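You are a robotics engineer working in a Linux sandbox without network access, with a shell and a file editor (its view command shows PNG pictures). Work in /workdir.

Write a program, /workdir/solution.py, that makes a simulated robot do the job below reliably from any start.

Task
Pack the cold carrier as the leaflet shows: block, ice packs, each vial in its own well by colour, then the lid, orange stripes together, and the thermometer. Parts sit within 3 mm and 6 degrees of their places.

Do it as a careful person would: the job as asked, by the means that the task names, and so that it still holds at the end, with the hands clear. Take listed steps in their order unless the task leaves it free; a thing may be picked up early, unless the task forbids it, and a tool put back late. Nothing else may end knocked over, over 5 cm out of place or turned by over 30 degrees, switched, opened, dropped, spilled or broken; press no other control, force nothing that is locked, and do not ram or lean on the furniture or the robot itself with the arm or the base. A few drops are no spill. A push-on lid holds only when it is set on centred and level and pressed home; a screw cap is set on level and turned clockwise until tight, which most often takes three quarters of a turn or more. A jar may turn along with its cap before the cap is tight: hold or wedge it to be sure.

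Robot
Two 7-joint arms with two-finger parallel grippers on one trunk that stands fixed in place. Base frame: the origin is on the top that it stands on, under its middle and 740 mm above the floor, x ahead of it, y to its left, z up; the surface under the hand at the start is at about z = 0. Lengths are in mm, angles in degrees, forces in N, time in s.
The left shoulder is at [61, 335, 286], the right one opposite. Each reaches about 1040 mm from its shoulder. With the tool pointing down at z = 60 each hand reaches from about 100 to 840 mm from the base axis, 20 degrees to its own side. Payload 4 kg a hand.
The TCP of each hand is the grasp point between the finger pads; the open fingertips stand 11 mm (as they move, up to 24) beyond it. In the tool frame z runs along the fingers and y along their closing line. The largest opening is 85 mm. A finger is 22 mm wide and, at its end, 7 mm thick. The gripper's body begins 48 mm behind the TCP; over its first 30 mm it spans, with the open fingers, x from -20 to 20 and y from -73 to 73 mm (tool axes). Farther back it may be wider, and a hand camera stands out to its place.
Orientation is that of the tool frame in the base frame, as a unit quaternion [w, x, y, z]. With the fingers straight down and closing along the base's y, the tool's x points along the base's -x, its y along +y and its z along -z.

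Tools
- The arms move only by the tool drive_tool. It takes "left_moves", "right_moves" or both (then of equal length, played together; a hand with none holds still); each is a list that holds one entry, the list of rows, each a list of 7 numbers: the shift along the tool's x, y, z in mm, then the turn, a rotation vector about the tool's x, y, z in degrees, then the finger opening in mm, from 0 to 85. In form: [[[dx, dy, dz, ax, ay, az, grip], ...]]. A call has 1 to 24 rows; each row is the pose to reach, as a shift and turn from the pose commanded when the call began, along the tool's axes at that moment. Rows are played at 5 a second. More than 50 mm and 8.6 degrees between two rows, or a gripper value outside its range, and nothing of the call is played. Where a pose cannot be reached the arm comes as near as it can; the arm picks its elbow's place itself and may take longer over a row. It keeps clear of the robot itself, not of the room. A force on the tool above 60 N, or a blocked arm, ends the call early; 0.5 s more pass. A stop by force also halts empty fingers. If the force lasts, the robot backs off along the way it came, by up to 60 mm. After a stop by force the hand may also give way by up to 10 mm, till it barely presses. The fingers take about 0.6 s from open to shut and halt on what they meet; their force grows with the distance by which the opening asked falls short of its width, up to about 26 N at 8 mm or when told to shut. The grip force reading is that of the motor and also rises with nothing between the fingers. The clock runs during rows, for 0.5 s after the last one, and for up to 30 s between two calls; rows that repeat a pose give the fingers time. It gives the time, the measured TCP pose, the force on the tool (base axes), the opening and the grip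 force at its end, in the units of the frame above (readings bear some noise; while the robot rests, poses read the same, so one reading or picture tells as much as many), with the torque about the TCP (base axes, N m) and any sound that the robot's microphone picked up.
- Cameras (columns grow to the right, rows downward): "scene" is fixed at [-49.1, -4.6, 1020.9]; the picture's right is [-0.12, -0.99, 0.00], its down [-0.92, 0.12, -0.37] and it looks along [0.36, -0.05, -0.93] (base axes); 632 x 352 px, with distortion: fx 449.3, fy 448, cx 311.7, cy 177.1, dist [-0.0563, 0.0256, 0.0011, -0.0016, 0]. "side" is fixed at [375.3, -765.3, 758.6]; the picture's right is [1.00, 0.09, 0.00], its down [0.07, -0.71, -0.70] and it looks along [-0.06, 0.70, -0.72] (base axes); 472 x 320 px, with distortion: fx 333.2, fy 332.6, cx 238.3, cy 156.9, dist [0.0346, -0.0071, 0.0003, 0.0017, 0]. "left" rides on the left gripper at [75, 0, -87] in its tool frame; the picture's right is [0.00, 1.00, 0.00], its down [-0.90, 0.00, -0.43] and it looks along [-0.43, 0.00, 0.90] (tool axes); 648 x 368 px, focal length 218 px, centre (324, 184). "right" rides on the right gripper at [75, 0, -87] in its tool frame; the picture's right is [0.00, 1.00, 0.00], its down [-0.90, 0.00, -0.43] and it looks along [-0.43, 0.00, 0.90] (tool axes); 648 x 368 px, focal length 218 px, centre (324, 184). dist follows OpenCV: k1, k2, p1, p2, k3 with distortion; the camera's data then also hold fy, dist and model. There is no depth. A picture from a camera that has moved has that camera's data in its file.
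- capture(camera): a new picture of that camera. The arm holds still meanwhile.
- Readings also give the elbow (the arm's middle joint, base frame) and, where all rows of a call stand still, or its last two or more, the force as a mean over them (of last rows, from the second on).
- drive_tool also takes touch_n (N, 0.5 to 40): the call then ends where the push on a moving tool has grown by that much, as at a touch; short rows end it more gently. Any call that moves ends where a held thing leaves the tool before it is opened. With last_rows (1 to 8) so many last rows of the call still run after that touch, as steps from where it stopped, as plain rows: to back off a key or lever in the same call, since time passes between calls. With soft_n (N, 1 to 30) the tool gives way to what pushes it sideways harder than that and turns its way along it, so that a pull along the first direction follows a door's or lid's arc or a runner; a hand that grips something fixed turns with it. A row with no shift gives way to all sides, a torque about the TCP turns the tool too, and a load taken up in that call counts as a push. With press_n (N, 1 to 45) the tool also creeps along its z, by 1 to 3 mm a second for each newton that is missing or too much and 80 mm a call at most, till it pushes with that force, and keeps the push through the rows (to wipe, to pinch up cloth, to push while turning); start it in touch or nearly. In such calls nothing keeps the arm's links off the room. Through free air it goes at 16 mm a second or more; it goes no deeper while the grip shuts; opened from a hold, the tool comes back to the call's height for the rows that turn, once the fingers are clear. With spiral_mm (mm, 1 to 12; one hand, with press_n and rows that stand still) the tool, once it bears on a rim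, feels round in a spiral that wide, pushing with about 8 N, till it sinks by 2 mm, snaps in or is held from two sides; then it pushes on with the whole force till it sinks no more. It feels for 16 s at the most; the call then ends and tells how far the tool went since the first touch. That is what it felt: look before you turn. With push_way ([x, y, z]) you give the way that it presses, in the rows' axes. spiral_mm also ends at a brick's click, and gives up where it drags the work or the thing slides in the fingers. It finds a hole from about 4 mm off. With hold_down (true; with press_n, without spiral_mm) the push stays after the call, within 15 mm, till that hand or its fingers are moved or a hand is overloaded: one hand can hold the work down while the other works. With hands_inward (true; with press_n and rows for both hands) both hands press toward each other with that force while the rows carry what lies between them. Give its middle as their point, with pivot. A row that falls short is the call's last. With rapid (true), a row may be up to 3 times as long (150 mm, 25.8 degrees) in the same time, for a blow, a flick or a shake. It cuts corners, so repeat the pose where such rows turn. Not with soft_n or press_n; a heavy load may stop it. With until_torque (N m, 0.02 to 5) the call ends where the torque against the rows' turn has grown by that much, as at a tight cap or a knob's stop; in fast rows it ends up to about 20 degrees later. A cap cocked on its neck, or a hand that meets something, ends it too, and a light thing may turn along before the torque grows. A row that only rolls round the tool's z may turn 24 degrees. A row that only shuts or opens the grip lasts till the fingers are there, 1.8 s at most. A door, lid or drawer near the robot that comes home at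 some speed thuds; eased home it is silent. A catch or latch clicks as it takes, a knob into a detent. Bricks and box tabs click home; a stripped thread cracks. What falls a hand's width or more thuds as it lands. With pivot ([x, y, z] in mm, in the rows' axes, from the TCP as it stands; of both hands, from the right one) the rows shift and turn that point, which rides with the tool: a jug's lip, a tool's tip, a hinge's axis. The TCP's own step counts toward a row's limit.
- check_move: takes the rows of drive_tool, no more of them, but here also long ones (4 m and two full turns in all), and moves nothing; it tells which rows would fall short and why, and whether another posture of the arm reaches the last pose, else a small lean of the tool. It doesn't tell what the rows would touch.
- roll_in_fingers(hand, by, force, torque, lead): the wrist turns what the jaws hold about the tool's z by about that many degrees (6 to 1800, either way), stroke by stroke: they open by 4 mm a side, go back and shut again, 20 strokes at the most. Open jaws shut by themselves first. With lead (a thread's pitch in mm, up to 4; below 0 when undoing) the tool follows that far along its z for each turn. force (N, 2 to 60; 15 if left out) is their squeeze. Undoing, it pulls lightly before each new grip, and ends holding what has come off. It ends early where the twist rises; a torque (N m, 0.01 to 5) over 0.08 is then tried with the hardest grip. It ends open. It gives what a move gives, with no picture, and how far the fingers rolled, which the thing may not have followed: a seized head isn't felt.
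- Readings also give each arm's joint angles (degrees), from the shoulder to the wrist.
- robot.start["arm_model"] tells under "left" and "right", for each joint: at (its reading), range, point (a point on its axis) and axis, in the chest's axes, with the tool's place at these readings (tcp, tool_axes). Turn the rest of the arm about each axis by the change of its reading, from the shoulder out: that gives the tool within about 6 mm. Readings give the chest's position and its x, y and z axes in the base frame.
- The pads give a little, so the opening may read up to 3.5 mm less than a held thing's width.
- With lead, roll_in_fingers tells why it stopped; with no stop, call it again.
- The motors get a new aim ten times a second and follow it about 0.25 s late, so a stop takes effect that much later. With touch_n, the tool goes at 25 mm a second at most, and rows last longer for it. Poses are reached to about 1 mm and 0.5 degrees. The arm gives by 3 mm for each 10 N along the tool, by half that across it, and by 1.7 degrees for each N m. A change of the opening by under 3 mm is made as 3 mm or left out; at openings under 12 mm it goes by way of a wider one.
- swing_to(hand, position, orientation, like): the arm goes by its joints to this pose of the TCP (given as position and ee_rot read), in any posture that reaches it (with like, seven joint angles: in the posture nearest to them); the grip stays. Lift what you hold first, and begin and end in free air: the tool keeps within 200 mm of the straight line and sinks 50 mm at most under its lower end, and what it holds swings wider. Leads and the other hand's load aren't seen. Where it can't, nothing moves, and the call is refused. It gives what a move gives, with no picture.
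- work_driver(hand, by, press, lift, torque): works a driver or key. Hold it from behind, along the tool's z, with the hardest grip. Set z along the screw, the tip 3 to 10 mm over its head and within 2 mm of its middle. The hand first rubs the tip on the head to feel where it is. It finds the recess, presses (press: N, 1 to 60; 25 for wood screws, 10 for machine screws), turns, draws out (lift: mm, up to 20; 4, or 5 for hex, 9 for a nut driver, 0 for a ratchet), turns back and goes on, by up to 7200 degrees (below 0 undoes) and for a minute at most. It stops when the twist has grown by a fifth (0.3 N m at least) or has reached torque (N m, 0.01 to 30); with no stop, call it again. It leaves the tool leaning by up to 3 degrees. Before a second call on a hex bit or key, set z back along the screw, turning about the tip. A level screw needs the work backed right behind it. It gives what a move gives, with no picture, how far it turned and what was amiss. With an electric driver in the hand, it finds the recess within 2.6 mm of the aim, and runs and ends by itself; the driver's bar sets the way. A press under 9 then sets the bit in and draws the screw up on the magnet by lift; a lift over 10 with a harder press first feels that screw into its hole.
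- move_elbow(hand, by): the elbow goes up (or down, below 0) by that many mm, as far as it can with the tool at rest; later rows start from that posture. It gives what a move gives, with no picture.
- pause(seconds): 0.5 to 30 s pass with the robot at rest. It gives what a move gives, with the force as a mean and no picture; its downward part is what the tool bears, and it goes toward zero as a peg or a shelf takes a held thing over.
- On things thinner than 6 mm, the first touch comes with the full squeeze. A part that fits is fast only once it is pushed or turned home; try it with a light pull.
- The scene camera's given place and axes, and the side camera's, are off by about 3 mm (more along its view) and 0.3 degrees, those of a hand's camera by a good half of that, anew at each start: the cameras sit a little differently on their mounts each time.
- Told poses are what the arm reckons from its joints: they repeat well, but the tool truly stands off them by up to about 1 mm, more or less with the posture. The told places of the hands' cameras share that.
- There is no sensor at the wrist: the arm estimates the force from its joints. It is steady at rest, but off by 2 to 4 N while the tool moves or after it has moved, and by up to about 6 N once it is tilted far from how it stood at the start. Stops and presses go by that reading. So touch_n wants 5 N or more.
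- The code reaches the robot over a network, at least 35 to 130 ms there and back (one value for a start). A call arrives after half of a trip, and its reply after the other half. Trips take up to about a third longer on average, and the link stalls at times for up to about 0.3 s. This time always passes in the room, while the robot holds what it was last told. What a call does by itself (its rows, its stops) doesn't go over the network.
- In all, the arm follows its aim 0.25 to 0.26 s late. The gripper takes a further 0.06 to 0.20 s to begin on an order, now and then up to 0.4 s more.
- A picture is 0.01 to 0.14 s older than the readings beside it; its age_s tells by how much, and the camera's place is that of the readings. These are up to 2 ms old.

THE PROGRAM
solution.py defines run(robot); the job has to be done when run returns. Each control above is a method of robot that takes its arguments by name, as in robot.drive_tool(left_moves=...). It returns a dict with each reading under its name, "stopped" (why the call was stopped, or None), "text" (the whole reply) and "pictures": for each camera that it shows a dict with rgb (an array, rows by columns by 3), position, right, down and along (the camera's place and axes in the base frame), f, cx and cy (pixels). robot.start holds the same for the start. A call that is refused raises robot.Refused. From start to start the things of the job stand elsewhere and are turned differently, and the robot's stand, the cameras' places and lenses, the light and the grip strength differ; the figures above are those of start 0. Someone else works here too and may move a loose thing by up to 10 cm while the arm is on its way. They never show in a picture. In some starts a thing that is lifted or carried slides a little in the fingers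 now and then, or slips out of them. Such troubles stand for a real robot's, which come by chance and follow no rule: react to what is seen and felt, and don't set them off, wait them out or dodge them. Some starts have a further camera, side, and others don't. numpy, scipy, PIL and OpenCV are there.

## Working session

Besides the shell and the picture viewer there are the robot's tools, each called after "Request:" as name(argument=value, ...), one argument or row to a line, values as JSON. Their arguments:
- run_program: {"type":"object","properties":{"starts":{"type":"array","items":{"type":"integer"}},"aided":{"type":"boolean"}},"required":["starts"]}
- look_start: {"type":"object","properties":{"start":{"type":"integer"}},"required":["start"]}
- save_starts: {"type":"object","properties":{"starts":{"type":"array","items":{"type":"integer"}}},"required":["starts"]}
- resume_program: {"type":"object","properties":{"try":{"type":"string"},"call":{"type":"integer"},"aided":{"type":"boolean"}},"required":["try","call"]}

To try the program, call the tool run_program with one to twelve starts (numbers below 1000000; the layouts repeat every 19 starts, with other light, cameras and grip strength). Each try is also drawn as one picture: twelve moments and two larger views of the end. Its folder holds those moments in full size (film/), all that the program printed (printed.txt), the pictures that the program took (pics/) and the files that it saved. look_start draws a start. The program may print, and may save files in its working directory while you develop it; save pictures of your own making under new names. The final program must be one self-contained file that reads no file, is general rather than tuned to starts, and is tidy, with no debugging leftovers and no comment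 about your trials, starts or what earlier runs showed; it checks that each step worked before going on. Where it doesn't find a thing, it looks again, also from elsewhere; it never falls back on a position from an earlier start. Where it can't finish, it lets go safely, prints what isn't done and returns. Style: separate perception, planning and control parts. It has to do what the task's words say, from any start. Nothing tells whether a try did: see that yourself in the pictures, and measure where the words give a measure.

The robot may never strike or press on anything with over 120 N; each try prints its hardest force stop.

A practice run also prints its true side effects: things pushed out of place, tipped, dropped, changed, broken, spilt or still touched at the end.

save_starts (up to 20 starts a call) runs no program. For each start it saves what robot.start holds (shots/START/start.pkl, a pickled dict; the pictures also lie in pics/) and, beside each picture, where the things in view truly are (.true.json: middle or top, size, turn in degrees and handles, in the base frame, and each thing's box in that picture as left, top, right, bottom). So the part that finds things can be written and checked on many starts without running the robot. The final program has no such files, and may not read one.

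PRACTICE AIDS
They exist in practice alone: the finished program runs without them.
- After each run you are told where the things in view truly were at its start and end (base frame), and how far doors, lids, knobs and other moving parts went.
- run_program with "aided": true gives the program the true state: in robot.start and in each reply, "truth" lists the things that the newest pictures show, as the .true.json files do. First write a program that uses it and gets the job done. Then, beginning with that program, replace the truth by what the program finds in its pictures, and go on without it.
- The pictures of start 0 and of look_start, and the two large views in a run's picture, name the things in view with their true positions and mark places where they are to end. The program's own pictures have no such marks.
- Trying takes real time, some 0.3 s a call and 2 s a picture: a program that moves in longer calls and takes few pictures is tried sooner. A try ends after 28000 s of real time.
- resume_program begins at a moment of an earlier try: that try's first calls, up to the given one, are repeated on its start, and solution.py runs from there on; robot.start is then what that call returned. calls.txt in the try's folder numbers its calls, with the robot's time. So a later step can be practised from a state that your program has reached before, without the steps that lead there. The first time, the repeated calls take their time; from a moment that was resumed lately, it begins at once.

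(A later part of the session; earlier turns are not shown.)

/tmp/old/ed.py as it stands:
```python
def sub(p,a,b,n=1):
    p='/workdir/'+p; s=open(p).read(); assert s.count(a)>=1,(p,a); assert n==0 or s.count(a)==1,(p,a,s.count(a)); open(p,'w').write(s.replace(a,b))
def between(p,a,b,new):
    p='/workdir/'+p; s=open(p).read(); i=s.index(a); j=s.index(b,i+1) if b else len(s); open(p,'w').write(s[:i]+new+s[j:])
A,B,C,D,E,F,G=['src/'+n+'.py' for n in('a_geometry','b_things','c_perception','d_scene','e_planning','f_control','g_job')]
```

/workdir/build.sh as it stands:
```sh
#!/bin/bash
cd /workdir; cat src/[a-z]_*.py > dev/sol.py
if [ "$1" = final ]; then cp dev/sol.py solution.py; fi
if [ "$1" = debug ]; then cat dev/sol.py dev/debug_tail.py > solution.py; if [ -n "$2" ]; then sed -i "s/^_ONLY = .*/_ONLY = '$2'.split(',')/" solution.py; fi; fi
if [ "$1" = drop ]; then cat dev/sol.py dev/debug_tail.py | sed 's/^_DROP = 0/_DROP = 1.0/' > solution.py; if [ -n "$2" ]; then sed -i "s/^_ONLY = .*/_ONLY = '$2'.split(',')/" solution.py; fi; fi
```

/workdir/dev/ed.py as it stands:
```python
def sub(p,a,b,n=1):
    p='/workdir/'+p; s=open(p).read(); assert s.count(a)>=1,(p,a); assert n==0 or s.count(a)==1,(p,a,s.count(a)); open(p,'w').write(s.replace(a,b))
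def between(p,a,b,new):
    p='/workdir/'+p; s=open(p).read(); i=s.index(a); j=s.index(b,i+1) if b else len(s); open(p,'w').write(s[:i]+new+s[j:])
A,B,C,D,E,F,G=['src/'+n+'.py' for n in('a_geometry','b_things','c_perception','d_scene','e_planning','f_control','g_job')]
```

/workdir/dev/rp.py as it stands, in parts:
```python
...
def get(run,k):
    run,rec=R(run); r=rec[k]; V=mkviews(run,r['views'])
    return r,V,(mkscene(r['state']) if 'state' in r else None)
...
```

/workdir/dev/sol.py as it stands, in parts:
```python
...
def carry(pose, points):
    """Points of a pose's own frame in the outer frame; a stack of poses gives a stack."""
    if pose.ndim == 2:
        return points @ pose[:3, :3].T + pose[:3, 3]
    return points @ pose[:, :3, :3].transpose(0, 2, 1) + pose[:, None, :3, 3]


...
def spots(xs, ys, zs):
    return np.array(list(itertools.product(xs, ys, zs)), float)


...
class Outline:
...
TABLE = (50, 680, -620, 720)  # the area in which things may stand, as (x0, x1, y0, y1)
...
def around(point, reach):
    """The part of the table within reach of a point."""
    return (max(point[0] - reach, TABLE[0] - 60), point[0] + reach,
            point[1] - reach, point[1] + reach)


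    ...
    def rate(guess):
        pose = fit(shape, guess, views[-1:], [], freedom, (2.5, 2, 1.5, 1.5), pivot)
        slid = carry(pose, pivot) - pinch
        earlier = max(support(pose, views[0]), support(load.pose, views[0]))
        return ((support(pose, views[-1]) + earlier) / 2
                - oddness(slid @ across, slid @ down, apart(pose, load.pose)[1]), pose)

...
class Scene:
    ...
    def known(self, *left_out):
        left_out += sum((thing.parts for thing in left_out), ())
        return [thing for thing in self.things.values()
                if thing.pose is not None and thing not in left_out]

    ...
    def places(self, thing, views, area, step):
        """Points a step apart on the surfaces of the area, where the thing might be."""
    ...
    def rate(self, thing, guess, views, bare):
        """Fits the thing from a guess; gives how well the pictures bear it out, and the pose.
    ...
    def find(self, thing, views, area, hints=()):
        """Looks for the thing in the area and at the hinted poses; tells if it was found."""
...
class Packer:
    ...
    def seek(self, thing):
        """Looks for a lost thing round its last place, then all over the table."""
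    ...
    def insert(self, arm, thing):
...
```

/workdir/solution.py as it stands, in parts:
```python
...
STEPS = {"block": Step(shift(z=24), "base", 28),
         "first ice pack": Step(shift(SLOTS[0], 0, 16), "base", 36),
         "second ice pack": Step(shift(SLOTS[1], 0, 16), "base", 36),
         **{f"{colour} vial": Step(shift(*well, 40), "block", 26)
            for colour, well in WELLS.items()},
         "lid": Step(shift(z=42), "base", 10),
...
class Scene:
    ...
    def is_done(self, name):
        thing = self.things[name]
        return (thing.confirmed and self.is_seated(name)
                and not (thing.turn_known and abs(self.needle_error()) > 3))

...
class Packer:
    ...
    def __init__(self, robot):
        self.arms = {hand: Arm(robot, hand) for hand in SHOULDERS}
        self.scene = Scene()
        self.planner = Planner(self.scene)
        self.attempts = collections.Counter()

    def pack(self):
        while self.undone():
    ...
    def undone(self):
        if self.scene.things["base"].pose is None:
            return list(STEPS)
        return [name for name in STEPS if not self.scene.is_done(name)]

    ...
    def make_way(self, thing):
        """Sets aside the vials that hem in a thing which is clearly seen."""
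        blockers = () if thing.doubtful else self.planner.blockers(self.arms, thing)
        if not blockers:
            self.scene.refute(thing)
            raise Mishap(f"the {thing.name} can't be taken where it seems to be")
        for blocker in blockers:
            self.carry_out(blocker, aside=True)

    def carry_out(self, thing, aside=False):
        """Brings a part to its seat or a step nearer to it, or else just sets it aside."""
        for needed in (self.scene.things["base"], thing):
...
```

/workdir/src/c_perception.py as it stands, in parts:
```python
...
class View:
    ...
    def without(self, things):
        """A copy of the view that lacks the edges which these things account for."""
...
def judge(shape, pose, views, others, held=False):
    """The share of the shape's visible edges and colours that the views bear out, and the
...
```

```bash
cd /workdir && export OMP_NUM_THREADS=1 OPENBLAS_NUM_THREADS=1 && sed -n '/^def search/,/^def [a-z]/p;/^def rate_places/,/^def [a-z]/p' src/c_perception.py; cat > dev/t1.py <<'EOF'
from rp import *
r0,V0,S0=get('049_start319',78)
th=S0.things['blue vial']; S0.find(th,V0,r0['area'],r0['hints']); true=th.pose
for k in (13,17,18):
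    r,V,S=get('050_start319',k)
    th=S.things['blue vial']; O=S.known(th); bare=[v.without(O) for v in V]
    print(k,len(V),'rate',S.rate(th,true,V,bare)[0], judge(th.shape,true,V,O), judge(th.shape,true,bare,O))
    pl=S.places(th,bare,TABLE,5); d=norm(pl[:,:2]-carry(true,th.shape.middle)[:2],axis=1); print(len(pl),np.sort(d)[:3],pl[d.argmin()])
    ok=S.find(th,V,around(carry(true,th.shape.middle),100)); print('local',ok)
EOF
cd dev && python3 t1.py
```

```text
def rate_places(shape, places, views):
    """A quick measure of how many of the views show any edges round each place."""
    sums = np.zeros((2, len(places)))
    for view in views:
        blur = 0.5 * shape.reach * view.focal / view.distance
        clear_edges = (norm(view.edges, axis=2) > 0.55).astype(np.float32)
        busy = np.minimum(cv2.GaussianBlur(clear_edges, (0, 0), blur) * blur / 0.5, 1)
        shown = view.shows(places) & view.is_near(places, shape)
        if shown.any():
            sums[:, shown] += [view.colours(busy, places[shown]), np.ones(shown.sum())]
    return sums[0] / (sums[1] + 0.3)


def rate_colours(shape, poses, views):
def search(shape, poses, views, step, freedom):
    """The likeliest poses of a shape, closed in on from a stack of poses that lie a step apart."""
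    colours = rate_colours(shape, poses, views)
    likely = colours >= (0.6 if shape.reach < 150 else 0.4) * colours.max()
    poses = poses[likely]
    scores = rate_edges(shape, poses, views, step) + 0.5 * colours[likely]
    dice = np.random.default_rng(0)
    loose = np.array(freedom) > 1
    beam, finalists = (90, 14) if shape.reach < 40 else (30, 5)
    while step > 1.2:
        poses, scores = best_apart(poses, scores, beam, 1.5 * step, shape)
        step, beam = step / 1.6, max(finalists, int(beam / 1.6))
        for _ in range(2):
            moves = dice.uniform(-1, 1, (len(poses), 24, 6)) * loose * step
            moves[:, 0] = 0
            turns = Rotation.from_rotvec(moves[..., 3:].reshape(-1, 3) / shape.reach).as_matrix()
            trials = np.repeat(poses, 24, axis=0)
            middles = carry(trials, shape.middle[None])[:, 0] + moves[..., :3].reshape(-1, 3)
            trials[:, :3, :3] = turns @ trials[:, :3, :3]
            trials[:, :3, 3] = middles - trials[:, :3, :3] @ shape.middle
            rated = (rate_edges(shape, trials, views, step)
                     + 0.5 * rate_colours(shape, trials, views)).reshape(-1, 24)
            poses = trials.reshape(-1, 24, 4, 4)[np.arange(len(poses)), rated.argmax(axis=1)]
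            scores = rated.max(axis=1)
    return best_apart(poses, scores, finalists, 4, shape)[0]


def stances(shape, tilts, step):
13 12 rate 0.4798565442691857 (np.float64(0.3588358255461392), np.float64(0.8330632315741645), np.float64(1142.5308392681181)) (np.float64(0.1494539514282748), np.float64(0.8330632315741645), np.float64(1142.5308392681181))
5633 [ 8.19531379  8.45009242 10.62648927] [370.         -85.          65.86252555]
local True
17 12 rate 0.5054029992001436 (np.float64(0.3661056250167942), np.float64(0.8154609783275707), np.float64(1097.6673548221588)) (np.float64(0.14977701533551213), np.float64(0.8154609783275707), np.float64(1097.6673548221588))
5580 [ 8.19531379  8.45009242 11.20914607] [370.         -85.          65.99247621]
local True
18 21 rate 0.5300939533888105 (np.float64(0.3914953791735004), np.float64(0.783989144223077), np.float64(1015.9119594097137)) (np.float64(0.0872034545760311), np.float64(0.783989144223077), np.float64(1015.9119594097137))
6547 [ 8.45009242 11.20914607 13.09364477] [370.         -90.          65.99247621]
local True
```

```bash
cd /workdir && export OMP_NUM_THREADS=1 OPENBLAS_NUM_THREADS=1 && cat > dev/e1.py <<'EOF'
from ed import *
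between(G,'''    def seek(self, thing):''','''        for points, distance, area in rounds:''','''    def seek(self, thing):
        """Looks for a lost thing round its last place, then all over the table and the carrier."""
        def round_about(place, reach):
            ring = place * [1, 1, 0] + spots((-55, 55), (-70, 70), [0])[[0, 2, 3, 1]]
            return ring, 190, around(place, reach)

        base = self.scene.things["base"]
        rounds = [(spots((300, 480), range(-480, 481, 192), [0]), 300, TABLE),
                  (spots((200, 360, 520), range(-480, 481, 160), [0]), 190, TABLE)]
        if base.pose is not None:
            rounds.insert(1, round_about(base.middle, 110))
        if thing.last_place is not None:
            rounds.insert(0, round_about(thing.last_place, 170))
''')
EOF
cd dev && python3 e1.py && cd .. && ./build.sh debug
```

```text
(no output)
```

Request:
resume_program(
  try="049_start319",
  call=610,
  aided=true,
)

```text
start 319: the program ran to its end; ended at 1813 s after 420 calls; force stops 0; side effects: none; picture: runs/051_start319/film.png
truly, at the start (base frame, mm): cold carrier base middle [359.0, -86.0, 26.0], turned -2.0 degrees; cold block middle [462.0, -268.0, 37.0], turned -90.0 degrees; cold carrier lid middle [447.0, 208.0, 63.0], turned -90.0 degrees; frozen vial middle [362.0, -233.0, 29.0], turned -90.0 degrees; frozen vial middle [362.0, -308.0, 29.0], turned -90.0 degrees; frozen vial middle [362.0, -383.0, 29.0], turned -90.0 degrees; frozen vial middle [297.0, -233.0, 29.0], turned -90.0 degrees; frozen vial middle [297.0, -308.0, 29.0], turned -90.0 degrees; frozen vial middle [362.0, -467.0, 25.0], turned 2.0 degrees; ice pack middle [307.0, 258.0, 37.0], turned -90.0 degrees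; ice pack middle [307.0, 158.0, 37.0], turned -90.0 degrees; dial thermometer middle [462.0, -383.0, 28.0], turned -90.0 degrees; cold carrier leaflet middle [643.0, -63.0, 133.0], turned -89.0 degrees; vial board middle [387.0, -308.0, 19.0], turned -90.0 degrees; ice pack board middle [387.0, 208.0, 8.0], turned -90.0 degrees
truly, at the end (base frame, mm): cold carrier base middle [359.0, -86.0, 26.0], turned -2.0 degrees; cold carrier lid middle [359.0, -86.0, 89.0], turned -2.0 degrees; dial thermometer middle [416.0, -54.0, 102.0], turned -2.0 degrees; teal t-shirt middle [404.0, 480.0, 49.0], its own corners (two of the hem, then the upper outer ends) [[413.0, 387.0, 10.0], [385.0, 490.0, 7.0], [534.0, 399.0, 17.0], [344.0, 412.0, 6.0]], the middle of its top edge [436.0, 589.0, 10.0], 12% lying open; laundry basket middle [427.0, 488.0, 43.0], turned 0.0 degrees; vial board middle [387.0, -308.0, 19.0], turned -90.0 degrees
Trying again: the fingers met something on the way to the black vial.
Trying again: the fingers met something on the way to the black vial.
Trying again: the fingers met something on the way to the blue vial.
Trying again: the fingers met something on the way to the blue vial.
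The carrier is packed.
calls 420 time 1813.0 cpu 642
```

```bash
cd /workdir; sed -n '/find\[16\]/,$p' runs/051_start319/log.txt | grep -E -v "^  #.*\] $" | cut -c1-230 | head -150
```

```text
find[16] block ok 0.78/0.15 hint 0.78 [360.6,-87.1,46.0 t0.0 y-2.4] err(0.6,-0.1,1.0) true t0 y-2.0  0.8s
== carry_out blue vial
== seek blue vial
find[17] blue vial NOT FOUND 0.14/0.14 hint 0.00 [470.0,210.3,92.1 t90.0 y0.7] err(76.0,284.3,27.1) true t0 y-25.0  9.7s
find[18] blue vial ok 0.57/0.36 hint 0.00 [361.8,-87.3,72.6 t90.0 y157.9] err(-0.2,-0.3,-0.4) true t89 y-109.0  2.8s
== carry_out black vial
== inspect left black vial 
find[19] black vial ok 0.47/0.25 hint 0.47 [358.6,-102.1,66.2 t0.0 y-2.3] err(-1.4,-2.1,1.2) true t0 y79.0  1.7s
== pick left black vial c128 pick(358.4,-108.0,99.8 l20 y88) place(304.2,115.8,74.9 l20 y135) o35/27
  #115 1107s l n11 (358.8,-107.4,112.0 l20 y88) g35 w35.3 F[1, 0, 0] j[-97, -65, -117, 62, -37, 90, 60] {'touch_n': 9}
  #116 1109s l n5 (358.6,-108.7,106.6 l20 y87) g35 w35.3 F[0, -1, 1] j[-97, -65, -117, 62, -38, 90, 60] {'touch_n': 9} STOP row 5 (left hand): touch
!! MISHAP the fingers met something on the way to the black vial
== recover 
== carry_out blue vial
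== carry_out black vial
== inspect right black vial 
find[20] black vial ok 0.49/0.25 hint 0.48 [360.3,-101.3,66.3 t0.0 y-2.3] err(0.3,-1.3,1.3) true t0 y79.0  1.6s
== pick right black vial c144 pick(360.1,-107.3,99.8 l20 y88) place(405.9,-280.0,74.4 l20 y180) o35/27
  #128 1177s r n11 (360.6,-107.2,111.6 l20 y88) g35 w35.3 F[-1, -1, 0] j[3, 25, -23, 127, -22, 23, -97] {'touch_n': 9}
  #129 1178s r n6 (361.1,-107.4,105.9 l20 y88) g35 w35.3 F[-1, 0, 0] j[3, 26, -23, 127, -22, 22, -96] {'touch_n': 9} STOP row 5 (right hand): touch
!! MISHAP the fingers met something on the way to the black vial
== recover 
== carry_out blue vial
== carry_out black vial
== inspect left black vial 
find[21] black vial ok 0.52/0.32 hint 0.52 [358.3,-101.8,66.2 t0.0 y-2.3] err(-1.7,-1.8,1.2) true t0 y79.0  1.6s
== pick left black vial c164 pick(355.2,-106.8,99.8 l20 y58) place(304.2,115.8,74.9 l20 y135) o28/27
  #142 1247s l n11 (355.2,-106.4,112.7 l20 y58) g28 w27.9 F[0, 0, 0] j[-89, -60, -119, 73, -31, 75, 86] {'touch_n': 9}
  #143 1249s l n6 (355.2,-107.0,100.0 l20 y58) g28 w27.9 F[-1, 0, 0] j[-89, -61, -119, 74, -32, 74, 86] {'touch_n': 9}
== set_down left c164 pick(355.2,-106.8,99.8 l20 y58) place(304.2,115.8,74.9 l20 y135) o28/27
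  #147 1258s l n24 (304.7,116.1,75.8 l20 y135) g0 w13.2 F[0, 1, 0] j[-99, -59, -108, 107, -45, 78, 55] {'touch_n': 6} STOP row 12 (left hand): touch
== let_go left 
== inspect right blue vial 
find[22] blue vial ok 0.63/0.23 hint 0.63 [362.7,-87.2,72.5 t90.0 y157.9] err(0.7,-0.2,-0.5) true t89 y-109.0  0.6s
== pick right blue vial c450 pick(380.8,-100.9,92.3 l45 y134) place(400.0,-303.2,40.9 l45 y90) o28/27
  #160 1319s r n11 (381.6,-101.0,106.6 l45 y134) g28 w27.9 F[-2, -1, 5] j[-11, 50, -31, 99, -18, 60, -49] {'touch_n': 9}
  #161 1320s r n6 (381.6,-100.6,106.6 l45 y135) g28 w27.9 F[0, 0, 1] j[-11, 50, -31, 99, -18, 60, -48] {'touch_n': 9} STOP row 3 (right hand): touch
!! MISHAP the fingers met something on the way to the blue vial
== recover 
== carry_out black vial
== inspect left black vial 
find[23] black vial ok 0.64/0.43 hint 0.64 [299.5,120.7,41.3 t0.0 y75.0] err(0.5,-0.3,0.3) true t0 y156.0  0.6s
== pick left black vial c78 pick(295.3,116.5,74.8 l20 y45) place(355.6,-105.1,99.8 l20 y43) o35/22
  #174 1341s l n6 (295.8,117.1,87.3 l20 y45) g35 w34.9 F[0, 0, 0] j[-79, -42, -116, 126, -30, 36, 116] {'touch_n': 9}
  #175 1343s l n6 (295.5,117.1,74.8 l20 y45) g35 w34.9 F[-1, -1, 0] j[-81, -43, -119, 126, -32, 34, 116] {'touch_n': 9}
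== insert left black vial
load[24] kept 0.51 slid 0.52 foot moved [-0.6  0.1  0.3] turn [-0.  -0.6  0. ] [360.6,-101.0,117.0 t0.7 y87.6] err(-0.4,-0.0,-0.0) true t0 y168.0 0.1s
find[25] base ok 0.57/0.18 hint 0.57 [358.5,-87.1,25.1 t0.0 y-2.2] err(-0.5,-1.1,-0.9) true t0 y-2.0  0.7s
block [359.5,-87.0,45.0 t0.1 y-2.0] err(-0.5,-1.0,0.0) true t0 y-2.0 vs seat 1.22 0.24
   place (357.4,-106.6,98.9 l19 y73)
  #186 1354s l n6 (357.5,-106.0,138.0 l20 y73) g0 w13.2 F[-2, 1, -1] j[-93, -62, -116, 66, -34, 86, 74] {'touch_n': 7}
  #187 1356s l n4 (357.4,-105.5,129.0 l20 y73) g0 w13.2 F[-1, 1, -2] j[-93, -62, -116, 66, -34, 86, 74] {'touch_n': 7}
  #188 1359s l n17 (357.4,-105.8,99.0 l19 y73) g0 w13.2 F[1, 0, 0] j[-92, -64, -117, 69, -36, 82, 74] {'touch_n': 7} STOP row 13 (left hand): touch
== let_go left 
== verify left black vial
find[26] base ok 0.56/0.21 hint 0.51 [359.7,-85.9,23.3 t0.1 y-2.3] err(0.7,0.1,-2.7) true t0 y-2.0  0.5s
find[27] black vial ok 0.50/0.00 hint 0.50 [358.6,-102.0,65.5 t1.0 y103.0] err(-0.4,-1.0,0.5) true t0 y-176.0  0.1s
== carry_out blue vial
== carry_out black vial
== inspect left black vial 
find[28] black vial ok 0.49/0.32 hint 0.46 [357.4,-102.7,65.6 t1.5 y103.0] err(-1.6,-1.7,0.6) true t0 y-176.0  3.5s
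== pick left black vial c212 pick(354.7,-107.0,99.3 l19 y58) place(384.2,15.8,59.3 l20 y135) o23/27
  #205 1426s l n11 (354.7,-106.7,111.5 l19 y58) g23 w22.9 F[-1, 1, 0] j[-91, -58, -123, 74, -29, 74, 85] {'touch_n': 9}
  #206 1427s l n5 (355.7,-106.4,99.2 l19 y58) g23 w22.9 F[0, 0, 0] j[-91, -59, -123, 74, -30, 72, 85] {'touch_n': 9}
== set_down left c212 pick(354.7,-107.0,99.3 l19 y58) place(384.2,15.8,59.3 l20 y135) o23/27
  #210 1436s l n23 (384.4,16.6,58.9 l20 y135) g0 w12.8 F[-2, 0, 1] j[-108, -66, -115, 80, -47, 87, 40] {'touch_n': 6} STOP row 12 (left hand): touch
== let_go left 
== inspect left blue vial 
find[29] blue vial ok 0.50/0.17 hint 0.50 [361.8,-87.3,72.7 t92.9 y157.7] err(-0.2,-0.3,-0.3) true t89 y-109.0  0.5s
== pick left blue vial c298 pick(378.2,-99.5,92.9 l15 y158) place(305.3,-234.7,41.0 l0 y45) o23/27
  #221 1483s l n11 (378.1,-99.0,106.5 l15 y158) g23 w22.9 F[0, -1, 2] j[-89, -68, -101, 75, -52, 82, 1] {'touch_n': 9}
  #222 1484s l n6 (378.1,-99.4,101.8 l15 y158) g23 w22.9 F[0, -1, 1] j[-89, -69, -101, 75, -52, 82, 1] {'touch_n': 9} STOP row 5 (left hand): touch
!! MISHAP the fingers met something on the way to the blue vial
== recover 
== carry_out black vial
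== inspect left black vial 
find[30] black vial ok 0.67/0.09 hint 0.67 [378.5,21.3,25.8 t0.0 y179.6] err(-0.5,-0.7,0.8) true t0 y-101.0  1.1s
== pick left black vial c120 pick(391.1,8.6,57.3 l35 y135) place(354.8,-117.0,94.8 l35 y73) o35/27
  #232 1500s l n6 (391.0,9.5,69.4 l35 y135) g35 w34.9 F[-1, 0, 0] j[-116, -73, -118, 58, -42, 106, 32] {'touch_n': 9}
  #233 1502s l n6 (391.1,9.2,57.7 l35 y135) g35 w34.9 F[-1, 0, 0] j[-116, -74, -119, 59, -42, 106, 32] {'touch_n': 9}
== insert left black vial
load[31] kept 0.48 slid 0.54 foot moved [-0.2  0.1  0.6] turn [-0.  -0.3  0. ] [359.9,-99.3,128.5 t0.3 y117.7] err(-0.1,-0.3,0.5) true t0 y-163.0 0.1s
find[32] base ok 0.51/0.17 hint 0.51 [358.5,-86.9,25.0 t0.2 y-2.2] err(-0.5,-0.9,-1.0) true t0 y-2.0  0.6s
block [359.1,-88.3,45.3 t0.2 y-2.2] err(0.1,-2.3,0.3) true t0 y-2.0 vs seat 1.90 0.05
   place (353.2,-119.7,97.7 l35 y73)
  #244 1514s l n10 (352.9,-119.3,137.3 l35 y73) g0 w12.8 F[-1, 0, 0] j[-95, -69, -121, 48, -22, 99, 63] {'touch_n': 7}
  #245 1516s l n5 (353.3,-119.5,127.8 l35 y73) g0 w12.8 F[0, 0, 1] j[-95, -69, -122, 48, -23, 99, 63] {'touch_n': 7}
  #246 1519s l n17 (353.5,-118.9,97.4 l35 y73) g0 w12.8 F[-1, 0, 0] j[-95, -72, -122, 49, -24, 96, 62] {'touch_n': 7} STOP row 14 (left hand): touch
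== let_go left 
== verify left black vial
find[33] base ok 0.57/0.40 hint 0.57 [358.8,-86.8,25.6 t0.2 y-2.3] err(-0.2,-0.8,-0.4) true t0 y-2.0  0.4s
find[34] black vial ok 0.54/0.00 hint 0.54 [358.3,-102.5,66.2 t0.0 y117.9] err(0.3,-1.5,1.2) true t0 y-163.0  0.1s
== carry_out blue vial
== carry_out white vial
== inspect right white vial 
find[35] white vial ok 0.55/0.23 hint 0.55 [394.4,-75.0,66.3 t0.0 y-2.3] err(0.4,-0.0,1.3) true t0 y-26.0  0.9s
== pick right white vial c23 pick(394.4,-75.0,97.9 l0 y-152) place(400.0,-280.0,72.4 l0 y180) o35/27
  #265 1585s r n6 (394.8,-74.4,108.7 l0 y-152) g35 w35.3 F[-1, -2, 0] j[11, 36, -39, 107, 30, 48, -38] {'touch_n': 9}
  #266 1587s r n5 (394.8,-74.8,97.7 l0 y-152) g35 w35.3 F[-1, 0, -1] j[12, 37, -38, 107, 31, 46, -38] {'touch_n': 9}
== set_down right c23 pick(394.4,-75.0,97.9 l0 y-152) place(400.0,-280.0,72.4 l0 y180) o35/27
  #270 1594s r n24 (400.1,-280.3,73.9 l0 y-180) g0 w12.8 F[0, -4, 0] j[-13, 31, -28, 123, 27, 32, -35] {'touch_n': 6} STOP row 11 (right hand): touch
== let_go right 
== inspect right blue vial 
find[36] blue vial ok 0.58/0.18 hint 0.58 [361.6,-88.7,72.5 t90.0 y157.7] err(0.6,-0.7,-0.5) true t89 y-110.0  0.5s
== pick right blue vial c266 pick(380.8,-96.6,92.4 l0 y170) place(460.0,-240.8,41.0 l0 y90) o35/27
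  #281 1639s r n11 (380.8,-96.6,103.7 l0 y170) g35 w34.9 F[-3, -2, 0] j[14, 32, -30, 112, 23, 42, -68] {'touch_n': 9}
  #282 1641s r n5 (381.3,-96.1,91.4 l0 y170) g35 w34.9 F[1, -1, 0] j[15, 33, -29, 112, 24, 40, -69] {'touch_n': 9}
== set_down right c266 pick(380.8,-96.6,92.4 l0 y170) place(460.0,-240.8,41.0 l0 y90) o35/27
  #286 1649s r n24 (460.1,-240.9,41.1 l0 y90) g0 w12.0 F[-3, -3, -1] j[8, 37, -7, 113, 9, 30, -111] {'touch_n': 6} STOP row 12 (right hand): touch
== let_go right 
== carry_out white vial
== inspect right white vial 
find[37] white vial ok 0.60/0.21 hint 0.60 [399.5,-279.7,40.9 t0.0 y-29.9] err(-0.5,-0.7,-0.1) true t0 y-53.0  1.0s
== pick right white vial c4 pick(399.5,-279.7,72.5 l0 y-180) place(393.8,-75.6,97.9 l0 y-152) o35/27
  #297 1662s r n6 (400.1,-279.9,83.8 l0 y-180) g35 w34.9 F[-2, -3, 1] j[-12, 29, -28, 123, 24, 33, -33] {'touch_n': 9}
  #298 1664s r n5 (399.7,-279.2,71.9 l0 y-180) g35 w34.9 F[-1, -2, 0] j[-11, 31, -26, 124, 26, 31, -34] {'touch_n': 9}
== insert right white vial
load[38] kept 0.25 slid 0.41 foot moved [ 0.1  0.2 -1.3] turn [-0.   0.2  0. ] [394.4,-75.8,118.0 t0.3 y-2.1] err(0.4,-0.8,1.0) true t0 y-25.0 0.1s
find[39] base ok 0.61/0.44 hint 0.60 [360.0,-85.9,26.8 t0.1 y-2.5] err(1.0,0.1,0.8) true t0 y-2.0  0.5s
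block [359.6,-87.3,46.0 t0.1 y-2.2] err(0.6,-0.3,1.0) true t0 y-2.0 vs seat 1.54 0.30
   place (394.1,-74.4,96.8 l0 y-152)
  #309 1674s r n6 (393.8,-74.3,135.0 l0 y-152) g0 w12.8 F[0, -3, 1] j[11, 33, -38, 105, 26, 51, -34] {'touch_n': 7}
  #310 1676s r n4 (394.4,-74.0,126.6 l0 y-152) g0 w12.8 F[-1, -2, 1] j[12, 34, -38, 105, 26, 50, -34] {'touch_n': 7}
  #311 1679s r n18 (394.4,-74.4,96.1 l0 y-152) g0 w12.8 F[0, -2, 0] j[13, 37, -36, 108, 30, 45, -37] {'touch_n': 7} STOP row 14 (right hand): touch
== let_go right 
== verify right white vial
find[40] base ok 0.63/0.36 hint 0.63 [360.1,-86.9,26.2 t0.1 y-2.4] err(1.1,-0.9,0.2) true t0 y-2.0  0.4s
find[41] white vial ok 0.50/0.00 hint 0.50 [394.5,-74.7,65.6 t0.0 y-1.9] err(0.5,-0.7,0.6) true t0 y-25.0  0.1s
== carry_out blue vial
== inspect right blue vial 
find[42] blue vial ok 0.58/0.16 hint 0.58 [459.6,-219.3,21.2 t90.0 y89.9] err(-0.4,0.7,-0.8) true t89 y-177.0  0.4s
== pick right blue vial c165 pick(459.6,-194.7,42.3 l35 y90) place(392.3,-124.6,90.3 l55 y88) o35/27
  #328 1696s r n6 (459.8,-194.4,53.8 l35 y90) g35 w35.7 F[-2, -1, 1] j[42, 50, 6, 94, 26, 62, -144] {'touch_n': 9}
  #329 1698s r n5 (460.0,-194.7,42.3 l35 y90) g35 w35.7 F[0, -1, 1] j[42, 51, 6, 94, 26, 61, -145] {'touch_n': 9}
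== insert right blue vial
load[43] kept 0.29 slid 0.43 foot moved [ 0.8 -0.1  0.4] turn [ 0.   0.1 -0. ] [393.7,-103.2,115.8 t0.1 y-92.0] err(0.7,0.8,0.8) true t1 y-103.0 0.1s
find[44] base ok 0.55/0.14 hint 0.55 [359.8,-87.5,25.8 t0.2 y-2.3] err(0.8,-1.5,-0.2) true t0 y-2.0  0.6s
block [359.3,-88.6,45.3 t0.1 y-2.0] err(0.3,-1.6,0.3) true t0 y-2.0 vs seat 1.26 0.33
   place (392.0,-125.3,91.0 l55 y88)
  #340 1711s r n5 (391.9,-125.3,129.4 l55 y88) g0 w12.8 F[0, 1, 0] j[-41, 50, -47, 128, -53, 26, -36] {'touch_n': 7}
  #341 1712s r n4 (392.4,-125.6,120.9 l55 y88) g0 w12.8 F[0, 1, -3] j[-41, 52, -47, 128, -53, 25, -34] {'touch_n': 7}
  #342 1715s r n18 (392.6,-123.8,90.6 l55 y88) g0 w12.8 F[0, 2, -1] j[-41, 59, -47, 128, -53, 20, -30] {'touch_n': 7} STOP row 13 (right hand): touch
== let_go right 
== verify right blue vial
find[45] packed carrier ok 0.58/0.12 hint 0.58 [359.0,-86.8,26.1 t0.1 y-2.2] err(0.0,-0.8,0.1) true t0 y-2.0  0.6s
find[46] blue vial ok 0.58/0.00 hint 0.58 [393.2,-103.0,65.7 t0.0 y-91.9] err(0.2,0.0,0.7) true t0 y-103.0  0.1s
== carry_out lid
== inspect left lid 
find[47] lid ok 0.70/0.09 hint 0.70 [446.7,207.4,62.3 t0.1 y-90.0] err(-0.3,-0.6,-0.7) true t0 y-90.0  0.7s
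== pick left lid c17 pick(446.8,207.3,113.4 l0 y90) place(359.2,-86.9,139.0 l0 y178) o38/30
```

```bash
cd /workdir && export OMP_NUM_THREADS=1 OPENBLAS_NUM_THREADS=1 && cat > dev/e1.py <<'EOF'
from ed import *
sub(G,'''        self.attempts = collections.Counter()
''','''        self.attempts = collections.Counter()
        self.order = list(STEPS)
''')
sub(G,'''        return [name for name in STEPS if not self.scene.is_done(name)]''','''        return [name for name in self.order if not self.scene.is_done(name)]''')
sub(G,'''        """Sets aside the vials that hem in a thing which is clearly seen."""''','''        """Sets aside the vials that hem in a thing which is clearly seen; they go in last."""''')
sub(G,'''        for blocker in blockers:
            self.carry_out(blocker, aside=True)
''','''        for blocker in blockers:
            self.order.remove(blocker.name)
            self.order.insert(self.order.index("lid"), blocker.name)
            self.carry_out(blocker, aside=True)
''')
EOF
cd dev && python3 e1.py && cd .. && ./build.sh final && grep -i -E "debug|pickle|truth" solution.py; awk 'length>100' solution.py; python3 -m pyflakes solution.py 2>&1 | head; cd dev && (time python3 mock.py "[1,2]" "[60,67]") 2>&1 | tail -12
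```

```text
python3.13: No module named pyflakes
60 3 seed 1 ok calls 290 rows 2117 pics 111 swings 0 31s
67 10 seed 1 ok calls 288 rows 2090 pics 111 swings 0 71s
60 3 seed 2 ok calls 250 rows 1753 pics 95 swings 0 43s
67 10 seed 2 ok calls 269 rows 1973 pics 107 swings 0 24s

real	2m48.579s
user	2m45.289s
sys	0m2.731s
```

```bash
cd /workdir && cp solution.py bak/final_3.py && cp -r src bak/src_final3 && tail -12 solution.py
```

```text
                self.park(arm)


def run(robot):
    packer = Packer(robot)
    try:
        packer.pack()
        print("The carrier is packed.")
    except (Mishap, Unfinished) as trouble:
        print(f"Stopped: {trouble}. Not done: {', '.join(packer.undone())}.")
    finally:
        packer.leave()
```

Request:
run_program(
  starts=[212,213,214,215,216,217],
)

```text
start 212: the program ran to its end; ended at 551 s after 443 calls; force stops 0; side effects: none; picture: runs/052_start212/film.png
truly, at the start (base frame, mm): cold carrier base middle [324.0, -65.0, 26.0], turned 7.0 degrees; cold block middle [435.0, -230.0, 37.0], turned 78.0 degrees; cold carrier lid middle [440.0, 214.0, 63.0], turned -90.0 degrees; frozen vial middle [362.0, -233.0, 29.0], turned -90.0 degrees; frozen vial middle [362.0, -308.0, 29.0], turned -90.0 degrees; frozen vial middle [362.0, -383.0, 29.0], turned -90.0 degrees; frozen vial middle [297.0, -233.0, 29.0], turned -90.0 degrees; frozen vial middle [297.0, -308.0, 29.0], turned -90.0 degrees; frozen vial middle [344.0, -447.0, 25.0], turned 108.0 degrees; ice pack middle [300.0, 264.0, 37.0], turned -90.0 degrees; ice pack middle [300.0, 164.0, 37.0], turned -90.0 degrees; dial thermometer middle [540.0, -506.0, 24.0], turned 20.0 degrees; vial board middle [387.0, -308.0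, 19.0], turned -90.0 degrees; cold carrier leaflet middle [644.0, -50.0, 133.0], turned -90.0 degrees; ice pack board middle [380.0, 214.0, 8.0], turned -90.0 degrees
truly, at the end (base frame, mm): cold carrier base middle [324.0, -65.0, 26.0], turned 7.0 degrees; cold block middle [324.0, -65.0, 45.0], turned 6.0 degrees; cold carrier lid middle [325.0, -64.0, 89.0], turned 7.0 degrees; frozen vial middle [326.0, -78.0, 65.0], turned -58.0 degrees; frozen vial middle [360.0, -75.0, 65.0], turned -49.0 degrees; frozen vial middle [289.0, -54.0, 65.0], turned -51.0 degrees; frozen vial middle [323.0, -51.0, 65.0], turned -66.0 degrees; frozen vial middle [356.0, -47.0, 65.0], turned -61.0 degrees; frozen vial middle [292.0, -82.0, 65.0], turned 178.0 degrees; ice pack middle [256.0, -72.0, 49.0], turned 6.0 degrees; ice pack middle [392.0, -57.0, 49.0], turned -173.0 degrees; dial thermometer middle [377.0, -25.0, 102.0], turned 8.0 degrees; teal t-shirt middle [404.0, 480.0, 49.0], its own corners (two of the hem, then the upper outer ends) [[413.0, 387.0, 10.0], [385.0, 490.0, 7.0], [534.0, 399.0, 17.0], [344.0, 412.0, 6.0]], the middle of its top edge [436.0, 589.0, 10.0], 12% lying open; laundry basket middle [427.0, 488.0, 43.0], turned 0.0 degrees; vial board middle [387.0, -308.0, 19.0], turned -90.0 degrees
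The carrier is packed.

start 213: the program ran to its end; ended at 517 s after 405 calls; force stops 0; side effects: none; picture: runs/052_start213/film.png
truly, at the start (base frame, mm): cold carrier base middle [325.0, -77.0, 26.0], turned -4.0 degrees; cold block middle [396.0, -228.0, 37.0], turned 110.0 degrees; cold carrier lid middle [399.0, 201.0, 63.0], turned 1.0 degrees; frozen vial middle [297.0, -290.0, 29.0], turned -78.0 degrees; frozen vial middle [313.0, -363.0, 29.0], turned -78.0 degrees; frozen vial middle [328.0, -437.0, 29.0], turned -78.0 degrees; frozen vial middle [233.0, -304.0, 29.0], turned -78.0 degrees; frozen vial middle [249.0, -377.0, 29.0], turned -78.0 degrees; frozen vial middle [193.0, -444.0, 25.0], turned -61.0 degrees; ice pack middle [250.0, 219.0, 37.0], turned -90.0 degrees; ice pack middle [249.0, 119.0, 37.0], turned -90.0 degrees; dial thermometer middle [426.0, -416.0, 28.0], turned -78.0 degrees; cold carrier leaflet middle [594.0, -100.0, 133.0], turned -90.0 degrees; ice pack board middle [330.0, 169.0, 8.0], turned -90.0 degrees; vial board middle [337.0, -358.0, 19.0], turned -78.0 degrees
truly, at the end (base frame, mm): cold carrier base middle [325.0, -77.0, 26.0], turned -4.0 degrees; cold block middle [326.0, -77.0, 45.0], turned 176.0 degrees; cold carrier lid middle [326.0, -76.0, 89.0], turned -4.0 degrees; frozen vial middle [325.0, -91.0, 65.0], turned -44.0 degrees; frozen vial middle [359.0, -93.0, 65.0], turned -25.0 degrees; frozen vial middle [293.0, -60.0, 65.0], turned -15.0 degrees; frozen vial middle [327.0, -62.0, 65.0], turned -47.0 degrees; frozen vial middle [361.0, -65.0, 65.0], turned -44.0 degrees; frozen vial middle [291.0, -88.0, 65.0], turned 70.0 degrees; ice pack middle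 [392.0, -81.0, 49.0], turned 177.0 degrees; ice pack middle [257.0, -73.0, 49.0], turned 177.0 degrees; dial thermometer middle [384.0, -46.0, 102.0], turned -3.0 degrees; teal t-shirt middle [354.0, 430.0, 49.0], its own corners (two of the hem, then the upper outer ends) [[363.0, 337.0, 10.0], [335.0, 440.0, 7.0], [484.0, 349.0, 17.0], [294.0, 362.0, 6.0]], the middle of its top edge [386.0, 539.0, 10.0], 12% lying open; laundry basket middle [377.0, 438.0, 43.0], turned 0.0 degrees; vial board middle [337.0, -358.0, 19.0], turned -78.0 degrees
The carrier is packed.

start 214: the program ran to its end; ended at 523 s after 440 calls; force stops 0; side effects: none; picture: runs/052_start214/film.png
truly, at the start (base frame, mm): cold carrier base middle [390.0, -51.0, 26.0], turned 25.0 degrees; cold block middle [440.0, -238.0, 37.0], turned -44.0 degrees; cold carrier lid middle [448.0, 211.0, 63.0], turned -92.0 degrees; frozen vial middle [362.0, -233.0, 29.0], turned -90.0 degrees; frozen vial middle [362.0, -308.0, 29.0], turned -90.0 degrees; frozen vial middle [396.0, -479.0, 25.0], turned -11.0 degrees; frozen vial middle [297.0, -233.0, 29.0], turned -90.0 degrees; frozen vial middle [297.0, -308.0, 29.0], turned -90.0 degrees; frozen vial middle [359.0, -471.0, 25.0], turned 147.0 degrees; ice pack middle [309.0, 266.0, 37.0], turned -92.0 degrees; ice pack middle [306.0, 166.0, 37.0], turned -92.0 degrees; dial thermometer middle [462.0, -383.0, 28.0], turned -90.0 degrees; ice pack board middle [388.0, 213.0, 8.0], turned -92.0 degrees; vial board middle [387.0, -308.0, 19.0], turned -90.0 degrees; cold carrier leaflet middle [644.0, -50.0, 133.0], turned -90.0 degrees; teal t-shirt middle [404.0, 480.0, 49.0], its own corners (two of the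 hem, then the upper outer ends) [[413.0, 387.0, 10.0], [385.0, 490.0, 7.0], [534.0, 399.0, 17.0], [344.0, 412.0, 6.0]], the middle of its top edge [436.0, 589.0, 10.0], 12% lying open
truly, at the end (base frame, mm): cold carrier base middle [390.0, -51.0, 26.0], turned 25.0 degrees; cold block middle [390.0, -51.0, 45.0], turned 26.0 degrees; cold carrier lid middle [390.0, -51.0, 89.0], turned 25.0 degrees; frozen vial middle [396.0, -64.0, 65.0], turned -76.0 degrees; frozen vial middle [427.0, -49.0, 65.0], turned -19.0 degrees; frozen vial middle [353.0, -53.0, 65.0], turned 52.0 degrees; frozen vial middle [384.0, -38.0, 65.0], turned -76.0 degrees; frozen vial middle [414.0, -24.0, 65.0], turned -60.0 degrees; frozen vial middle [366.0, -78.0, 65.0], turned -103.0 degrees; ice pack middle [451.0, -23.0, 49.0], turned -155.0 degrees; ice pack middle [329.0, -80.0, 49.0], turned -154.0 degrees; dial thermometer middle [426.0, 4.0, 102.0], turned 25.0 degrees; teal t-shirt middle [404.0, 480.0, 49.0], its own corners (two of the hem, then the upper outer ends) [[413.0, 387.0, 10.0], [385.0, 490.0, 7.0], [534.0, 399.0, 17.0], [344.0, 412.0, 6.0]], the middle of its top edge [436.0, 589.0, 10.0], 12% lying open; laundry basket middle [427.0, 488.0, 43.0], turned 0.0 degrees; vial board middle [387.0, -308.0, 19.0], turned -90.0 degrees
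Trying again: the yellow vial has slipped.
The carrier is packed.

start 215: the program ran to its end; ended at 517 s after 438 calls; force stops 0; side effects: none; picture: runs/052_start215/film.png
truly, at the start (base frame, mm): cold carrier base middle [413.0, -72.0, 26.0], turned 5.0 degrees; cold block middle [448.0, -246.0, 37.0], turned 69.0 degrees; cold carrier lid middle [472.0, 213.0, 63.0], turned -89.0 degrees; frozen vial middle [362.0, -233.0, 29.0], turned -90.0 degrees; frozen vial middle [362.0, -308.0, 29.0], turned -90.0 degrees; frozen vial middle [362.0, -383.0, 29.0], turned -90.0 degrees; frozen vial middle [297.0, -233.0, 29.0], turned -90.0 degrees; frozen vial middle [297.0, -308.0, 29.0], turned -90.0 degrees; frozen vial middle [320.0, -448.0, 25.0], turned -157.0 degrees; ice pack middle [302.0, 257.0, 37.0], turned -89.0 degrees; ice pack middle [304.0, 157.0, 37.0], turned -89.0 degrees; dial thermometer middle [462.0, -383.0, 28.0], turned -90.0 degrees; vial board middle [387.0, -308.0, 19.0], turned -90.0 degrees; cold carrier leaflet middle [646.0, -33.0, 133.0], turned -90.0 degrees; ice pack board middle [383.0, 208.0, 8.0], turned -89.0 degrees
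truly, at the end (base frame, mm): cold carrier base middle [413.0, -72.0, 26.0], turned 5.0 degrees; cold block middle [414.0, -72.0, 45.0], turned 5.0 degrees; cold carrier lid middle [414.0, -71.0, 89.0], turned 5.0 degrees; frozen vial middle [414.0, -86.0, 65.0], turned -36.0 degrees; frozen vial middle [449.0, -84.0, 65.0], turned -61.0 degrees; frozen vial middle [413.0, -58.0, 65.0], turned -69.0 degrees; frozen vial middle [446.0, -56.0, 65.0], turned -76.0 degrees; ice pack middle [345.0, -78.0, 49.0], turned -175.0 degrees; ice pack middle [481.0, -67.0, 49.0], turned -175.0 degrees; dial thermometer middle [467.0, -32.0, 102.0], turned 3.0 degrees; teal t-shirt middle [404.0, 480.0, 49.0], its own corners (two of the hem, then the upper outer ends) [[413.0, 387.0, 10.0], [385.0, 490.0, 7.0], [534.0, 399.0, 17.0], [344.0, 412.0, 6.0]], the middle of its top edge [436.0, 589.0, 10.0], 12% lying open; laundry basket middle [427.0, 488.0, 43.0], turned 0.0 degrees; vial board middle [387.0, -308.0, 19.0], turned -90.0 degrees
Trying again: the block has slipped.
The carrier is packed.

start 216: the program ran to its end; ended at 529 s after 453 calls; force stops 0; side effects: none; picture: runs/052_start216/film.png
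truly, at the start (base frame, mm): cold carrier base middle [433.0, -50.0, 26.0], turned 70.0 degrees; cold block middle [348.0, -234.0, 37.0], turned 0.0 degrees; cold carrier lid middle [449.0, 216.0, 63.0], turned -89.0 degrees; frozen vial middle [313.0, -334.0, 29.0], turned 0.0 degrees; frozen vial middle [388.0, -334.0, 29.0], turned 0.0 degrees; frozen vial middle [349.0, -466.0, 25.0], turned -158.0 degrees; frozen vial middle [313.0, -399.0, 29.0], turned 0.0 degrees; frozen vial middle [388.0, -399.0, 29.0], turned 0.0 degrees; frozen vial middle [239.0, -370.0, 25.0], turned -164.0 degrees; ice pack middle [308.0, 263.0, 37.0], turned -89.0 degrees; ice pack middle [310.0, 163.0, 37.0], turned -89.0 degrees; dial thermometer middle [463.0, -234.0, 28.0], turned 0.0 degrees; cold carrier leaflet middle [644.0, -50.0, 133.0], turned -90.0 degrees; vial board middle [388.0, -309.0, 19.0], turned 0.0 degrees; ice pack board middle [389.0, 215.0, 8.0], turned -89.0 degrees
truly, at the end (base frame, mm): cold carrier base middle [433.0, -50.0, 26.0], turned 70.0 degrees; cold block middle [434.0, -50.0, 45.0], turned 70.0 degrees; cold carrier lid middle [434.0, -50.0, 89.0], turned 70.0 degrees; frozen vial middle [447.0, -55.0, 65.0], turned 33.0 degrees; frozen vial middle [459.0, -23.0, 65.0], turned 31.0 degrees; frozen vial middle [409.0, -77.0, 65.0], turned -91.0 degrees; frozen vial middle [421.0, -45.0, 65.0], turned 44.0 degrees; frozen vial middle [432.0, -14.0, 65.0], turned 51.0 degrees; frozen vial middle [435.0, -88.0, 65.0], turned -172.0 degrees; ice pack middle [410.0, -115.0, 49.0], turned -110.0 degrees; ice pack middle [457.0, 13.0, 49.0], turned -110.0 degrees; dial thermometer middle [421.0, 15.0, 102.0], turned 71.0 degrees; teal t-shirt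 middle [404.0, 480.0, 49.0], its own corners (two of the hem, then the upper outer ends) [[413.0, 387.0, 10.0], [385.0, 490.0, 7.0], [534.0, 399.0, 17.0], [344.0, 412.0, 6.0]], the middle of its top edge [436.0, 589.0, 10.0], 12% lying open; laundry basket middle [427.0, 488.0, 43.0], turned 0.0 degrees; vial board middle [387.0, -309.0, 19.0], turned 0.0 degrees
Trying again: the block has slipped.
The carrier is packed.

start 217: the program ran to its end; ended at 464 s after 402 calls; force stops 0; side effects: none; picture: runs/052_start217/film.png
truly, at the start (base frame, mm): cold carrier base middle [357.0, 193.0, 26.0], turned -7.0 degrees; cold block middle [473.0, -27.0, 37.0], turned -26.0 degrees; cold carrier lid middle [445.0, 419.0, 63.0], turned -88.0 degrees; frozen vial middle [360.0, -27.0, 29.0], turned -92.0 degrees; frozen vial middle [357.0, -102.0, 29.0], turned -92.0 degrees; frozen vial middle [375.0, -256.0, 25.0], turned 59.0 degrees; frozen vial middle [295.0, -25.0, 29.0], turned -92.0 degrees; frozen vial middle [292.0, -100.0, 29.0], turned -92.0 degrees; frozen vial middle [203.0, -244.0, 25.0], turned -71.0 degrees; ice pack middle [303.0, 465.0, 37.0], turned -88.0 degrees; ice pack middle [306.0, 365.0, 37.0], turned -88.0 degrees; dial thermometer middle [455.0, -180.0, 28.0], turned -92.0 degrees; ice pack board middle [385.0, 417.0, 8.0], turned -88.0 degrees; teal t-shirt middle [404.0, 680.0, 49.0], its own corners (two of the hem, then the upper outer ends) [[413.0, 587.0, 10.0], [385.0, 690.0, 7.0], [534.0, 599.0, 17.0], [344.0, 612.0, 6.0]], the middle of its top edge [436.0, 789.0, 10.0], 12% lying open; vial board middle [382.0, -103.0, 19.0], turned -92.0 degrees; laundry basket middle [427.0, 688.0, 43.0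], turned 0.0 degrees
truly, at the end (base frame, mm): cold carrier base middle [357.0, 193.0, 26.0], turned -7.0 degrees; cold block middle [358.0, 194.0, 45.0], turned -7.0 degrees; cold carrier lid middle [356.0, 193.0, 89.0], turned -7.0 degrees; frozen vial middle [356.0, 180.0, 65.0], turned -92.0 degrees; frozen vial middle [390.0, 176.0, 65.0], turned -77.0 degrees; frozen vial middle [326.0, 212.0, 65.0], turned 94.0 degrees; frozen vial middle [359.0, 208.0, 65.0], turned -58.0 degrees; frozen vial middle [393.0, 204.0, 65.0], turned -54.0 degrees; ice pack middle [290.0, 202.0, 49.0], turned 173.0 degrees; ice pack middle [424.0, 185.0, 49.0], turned 173.0 degrees; dial thermometer middle [416.0, 220.0, 102.0], turned -4.0 degrees; teal t-shirt middle [404.0, 680.0, 49.0], its own corners (two of the hem, then the upper outer ends) [[413.0, 587.0, 10.0], [385.0, 690.0, 7.0], [534.0, 599.0, 17.0], [344.0, 612.0, 6.0]], the middle of its top edge [436.0, 789.0, 10.0], 12% lying open; laundry basket middle [427.0, 688.0, 43.0], turned 0.0 degrees; ice pack board middle [385.0, 417.0, 8.0], turned -88.0 degrees
The carrier is packed.
```

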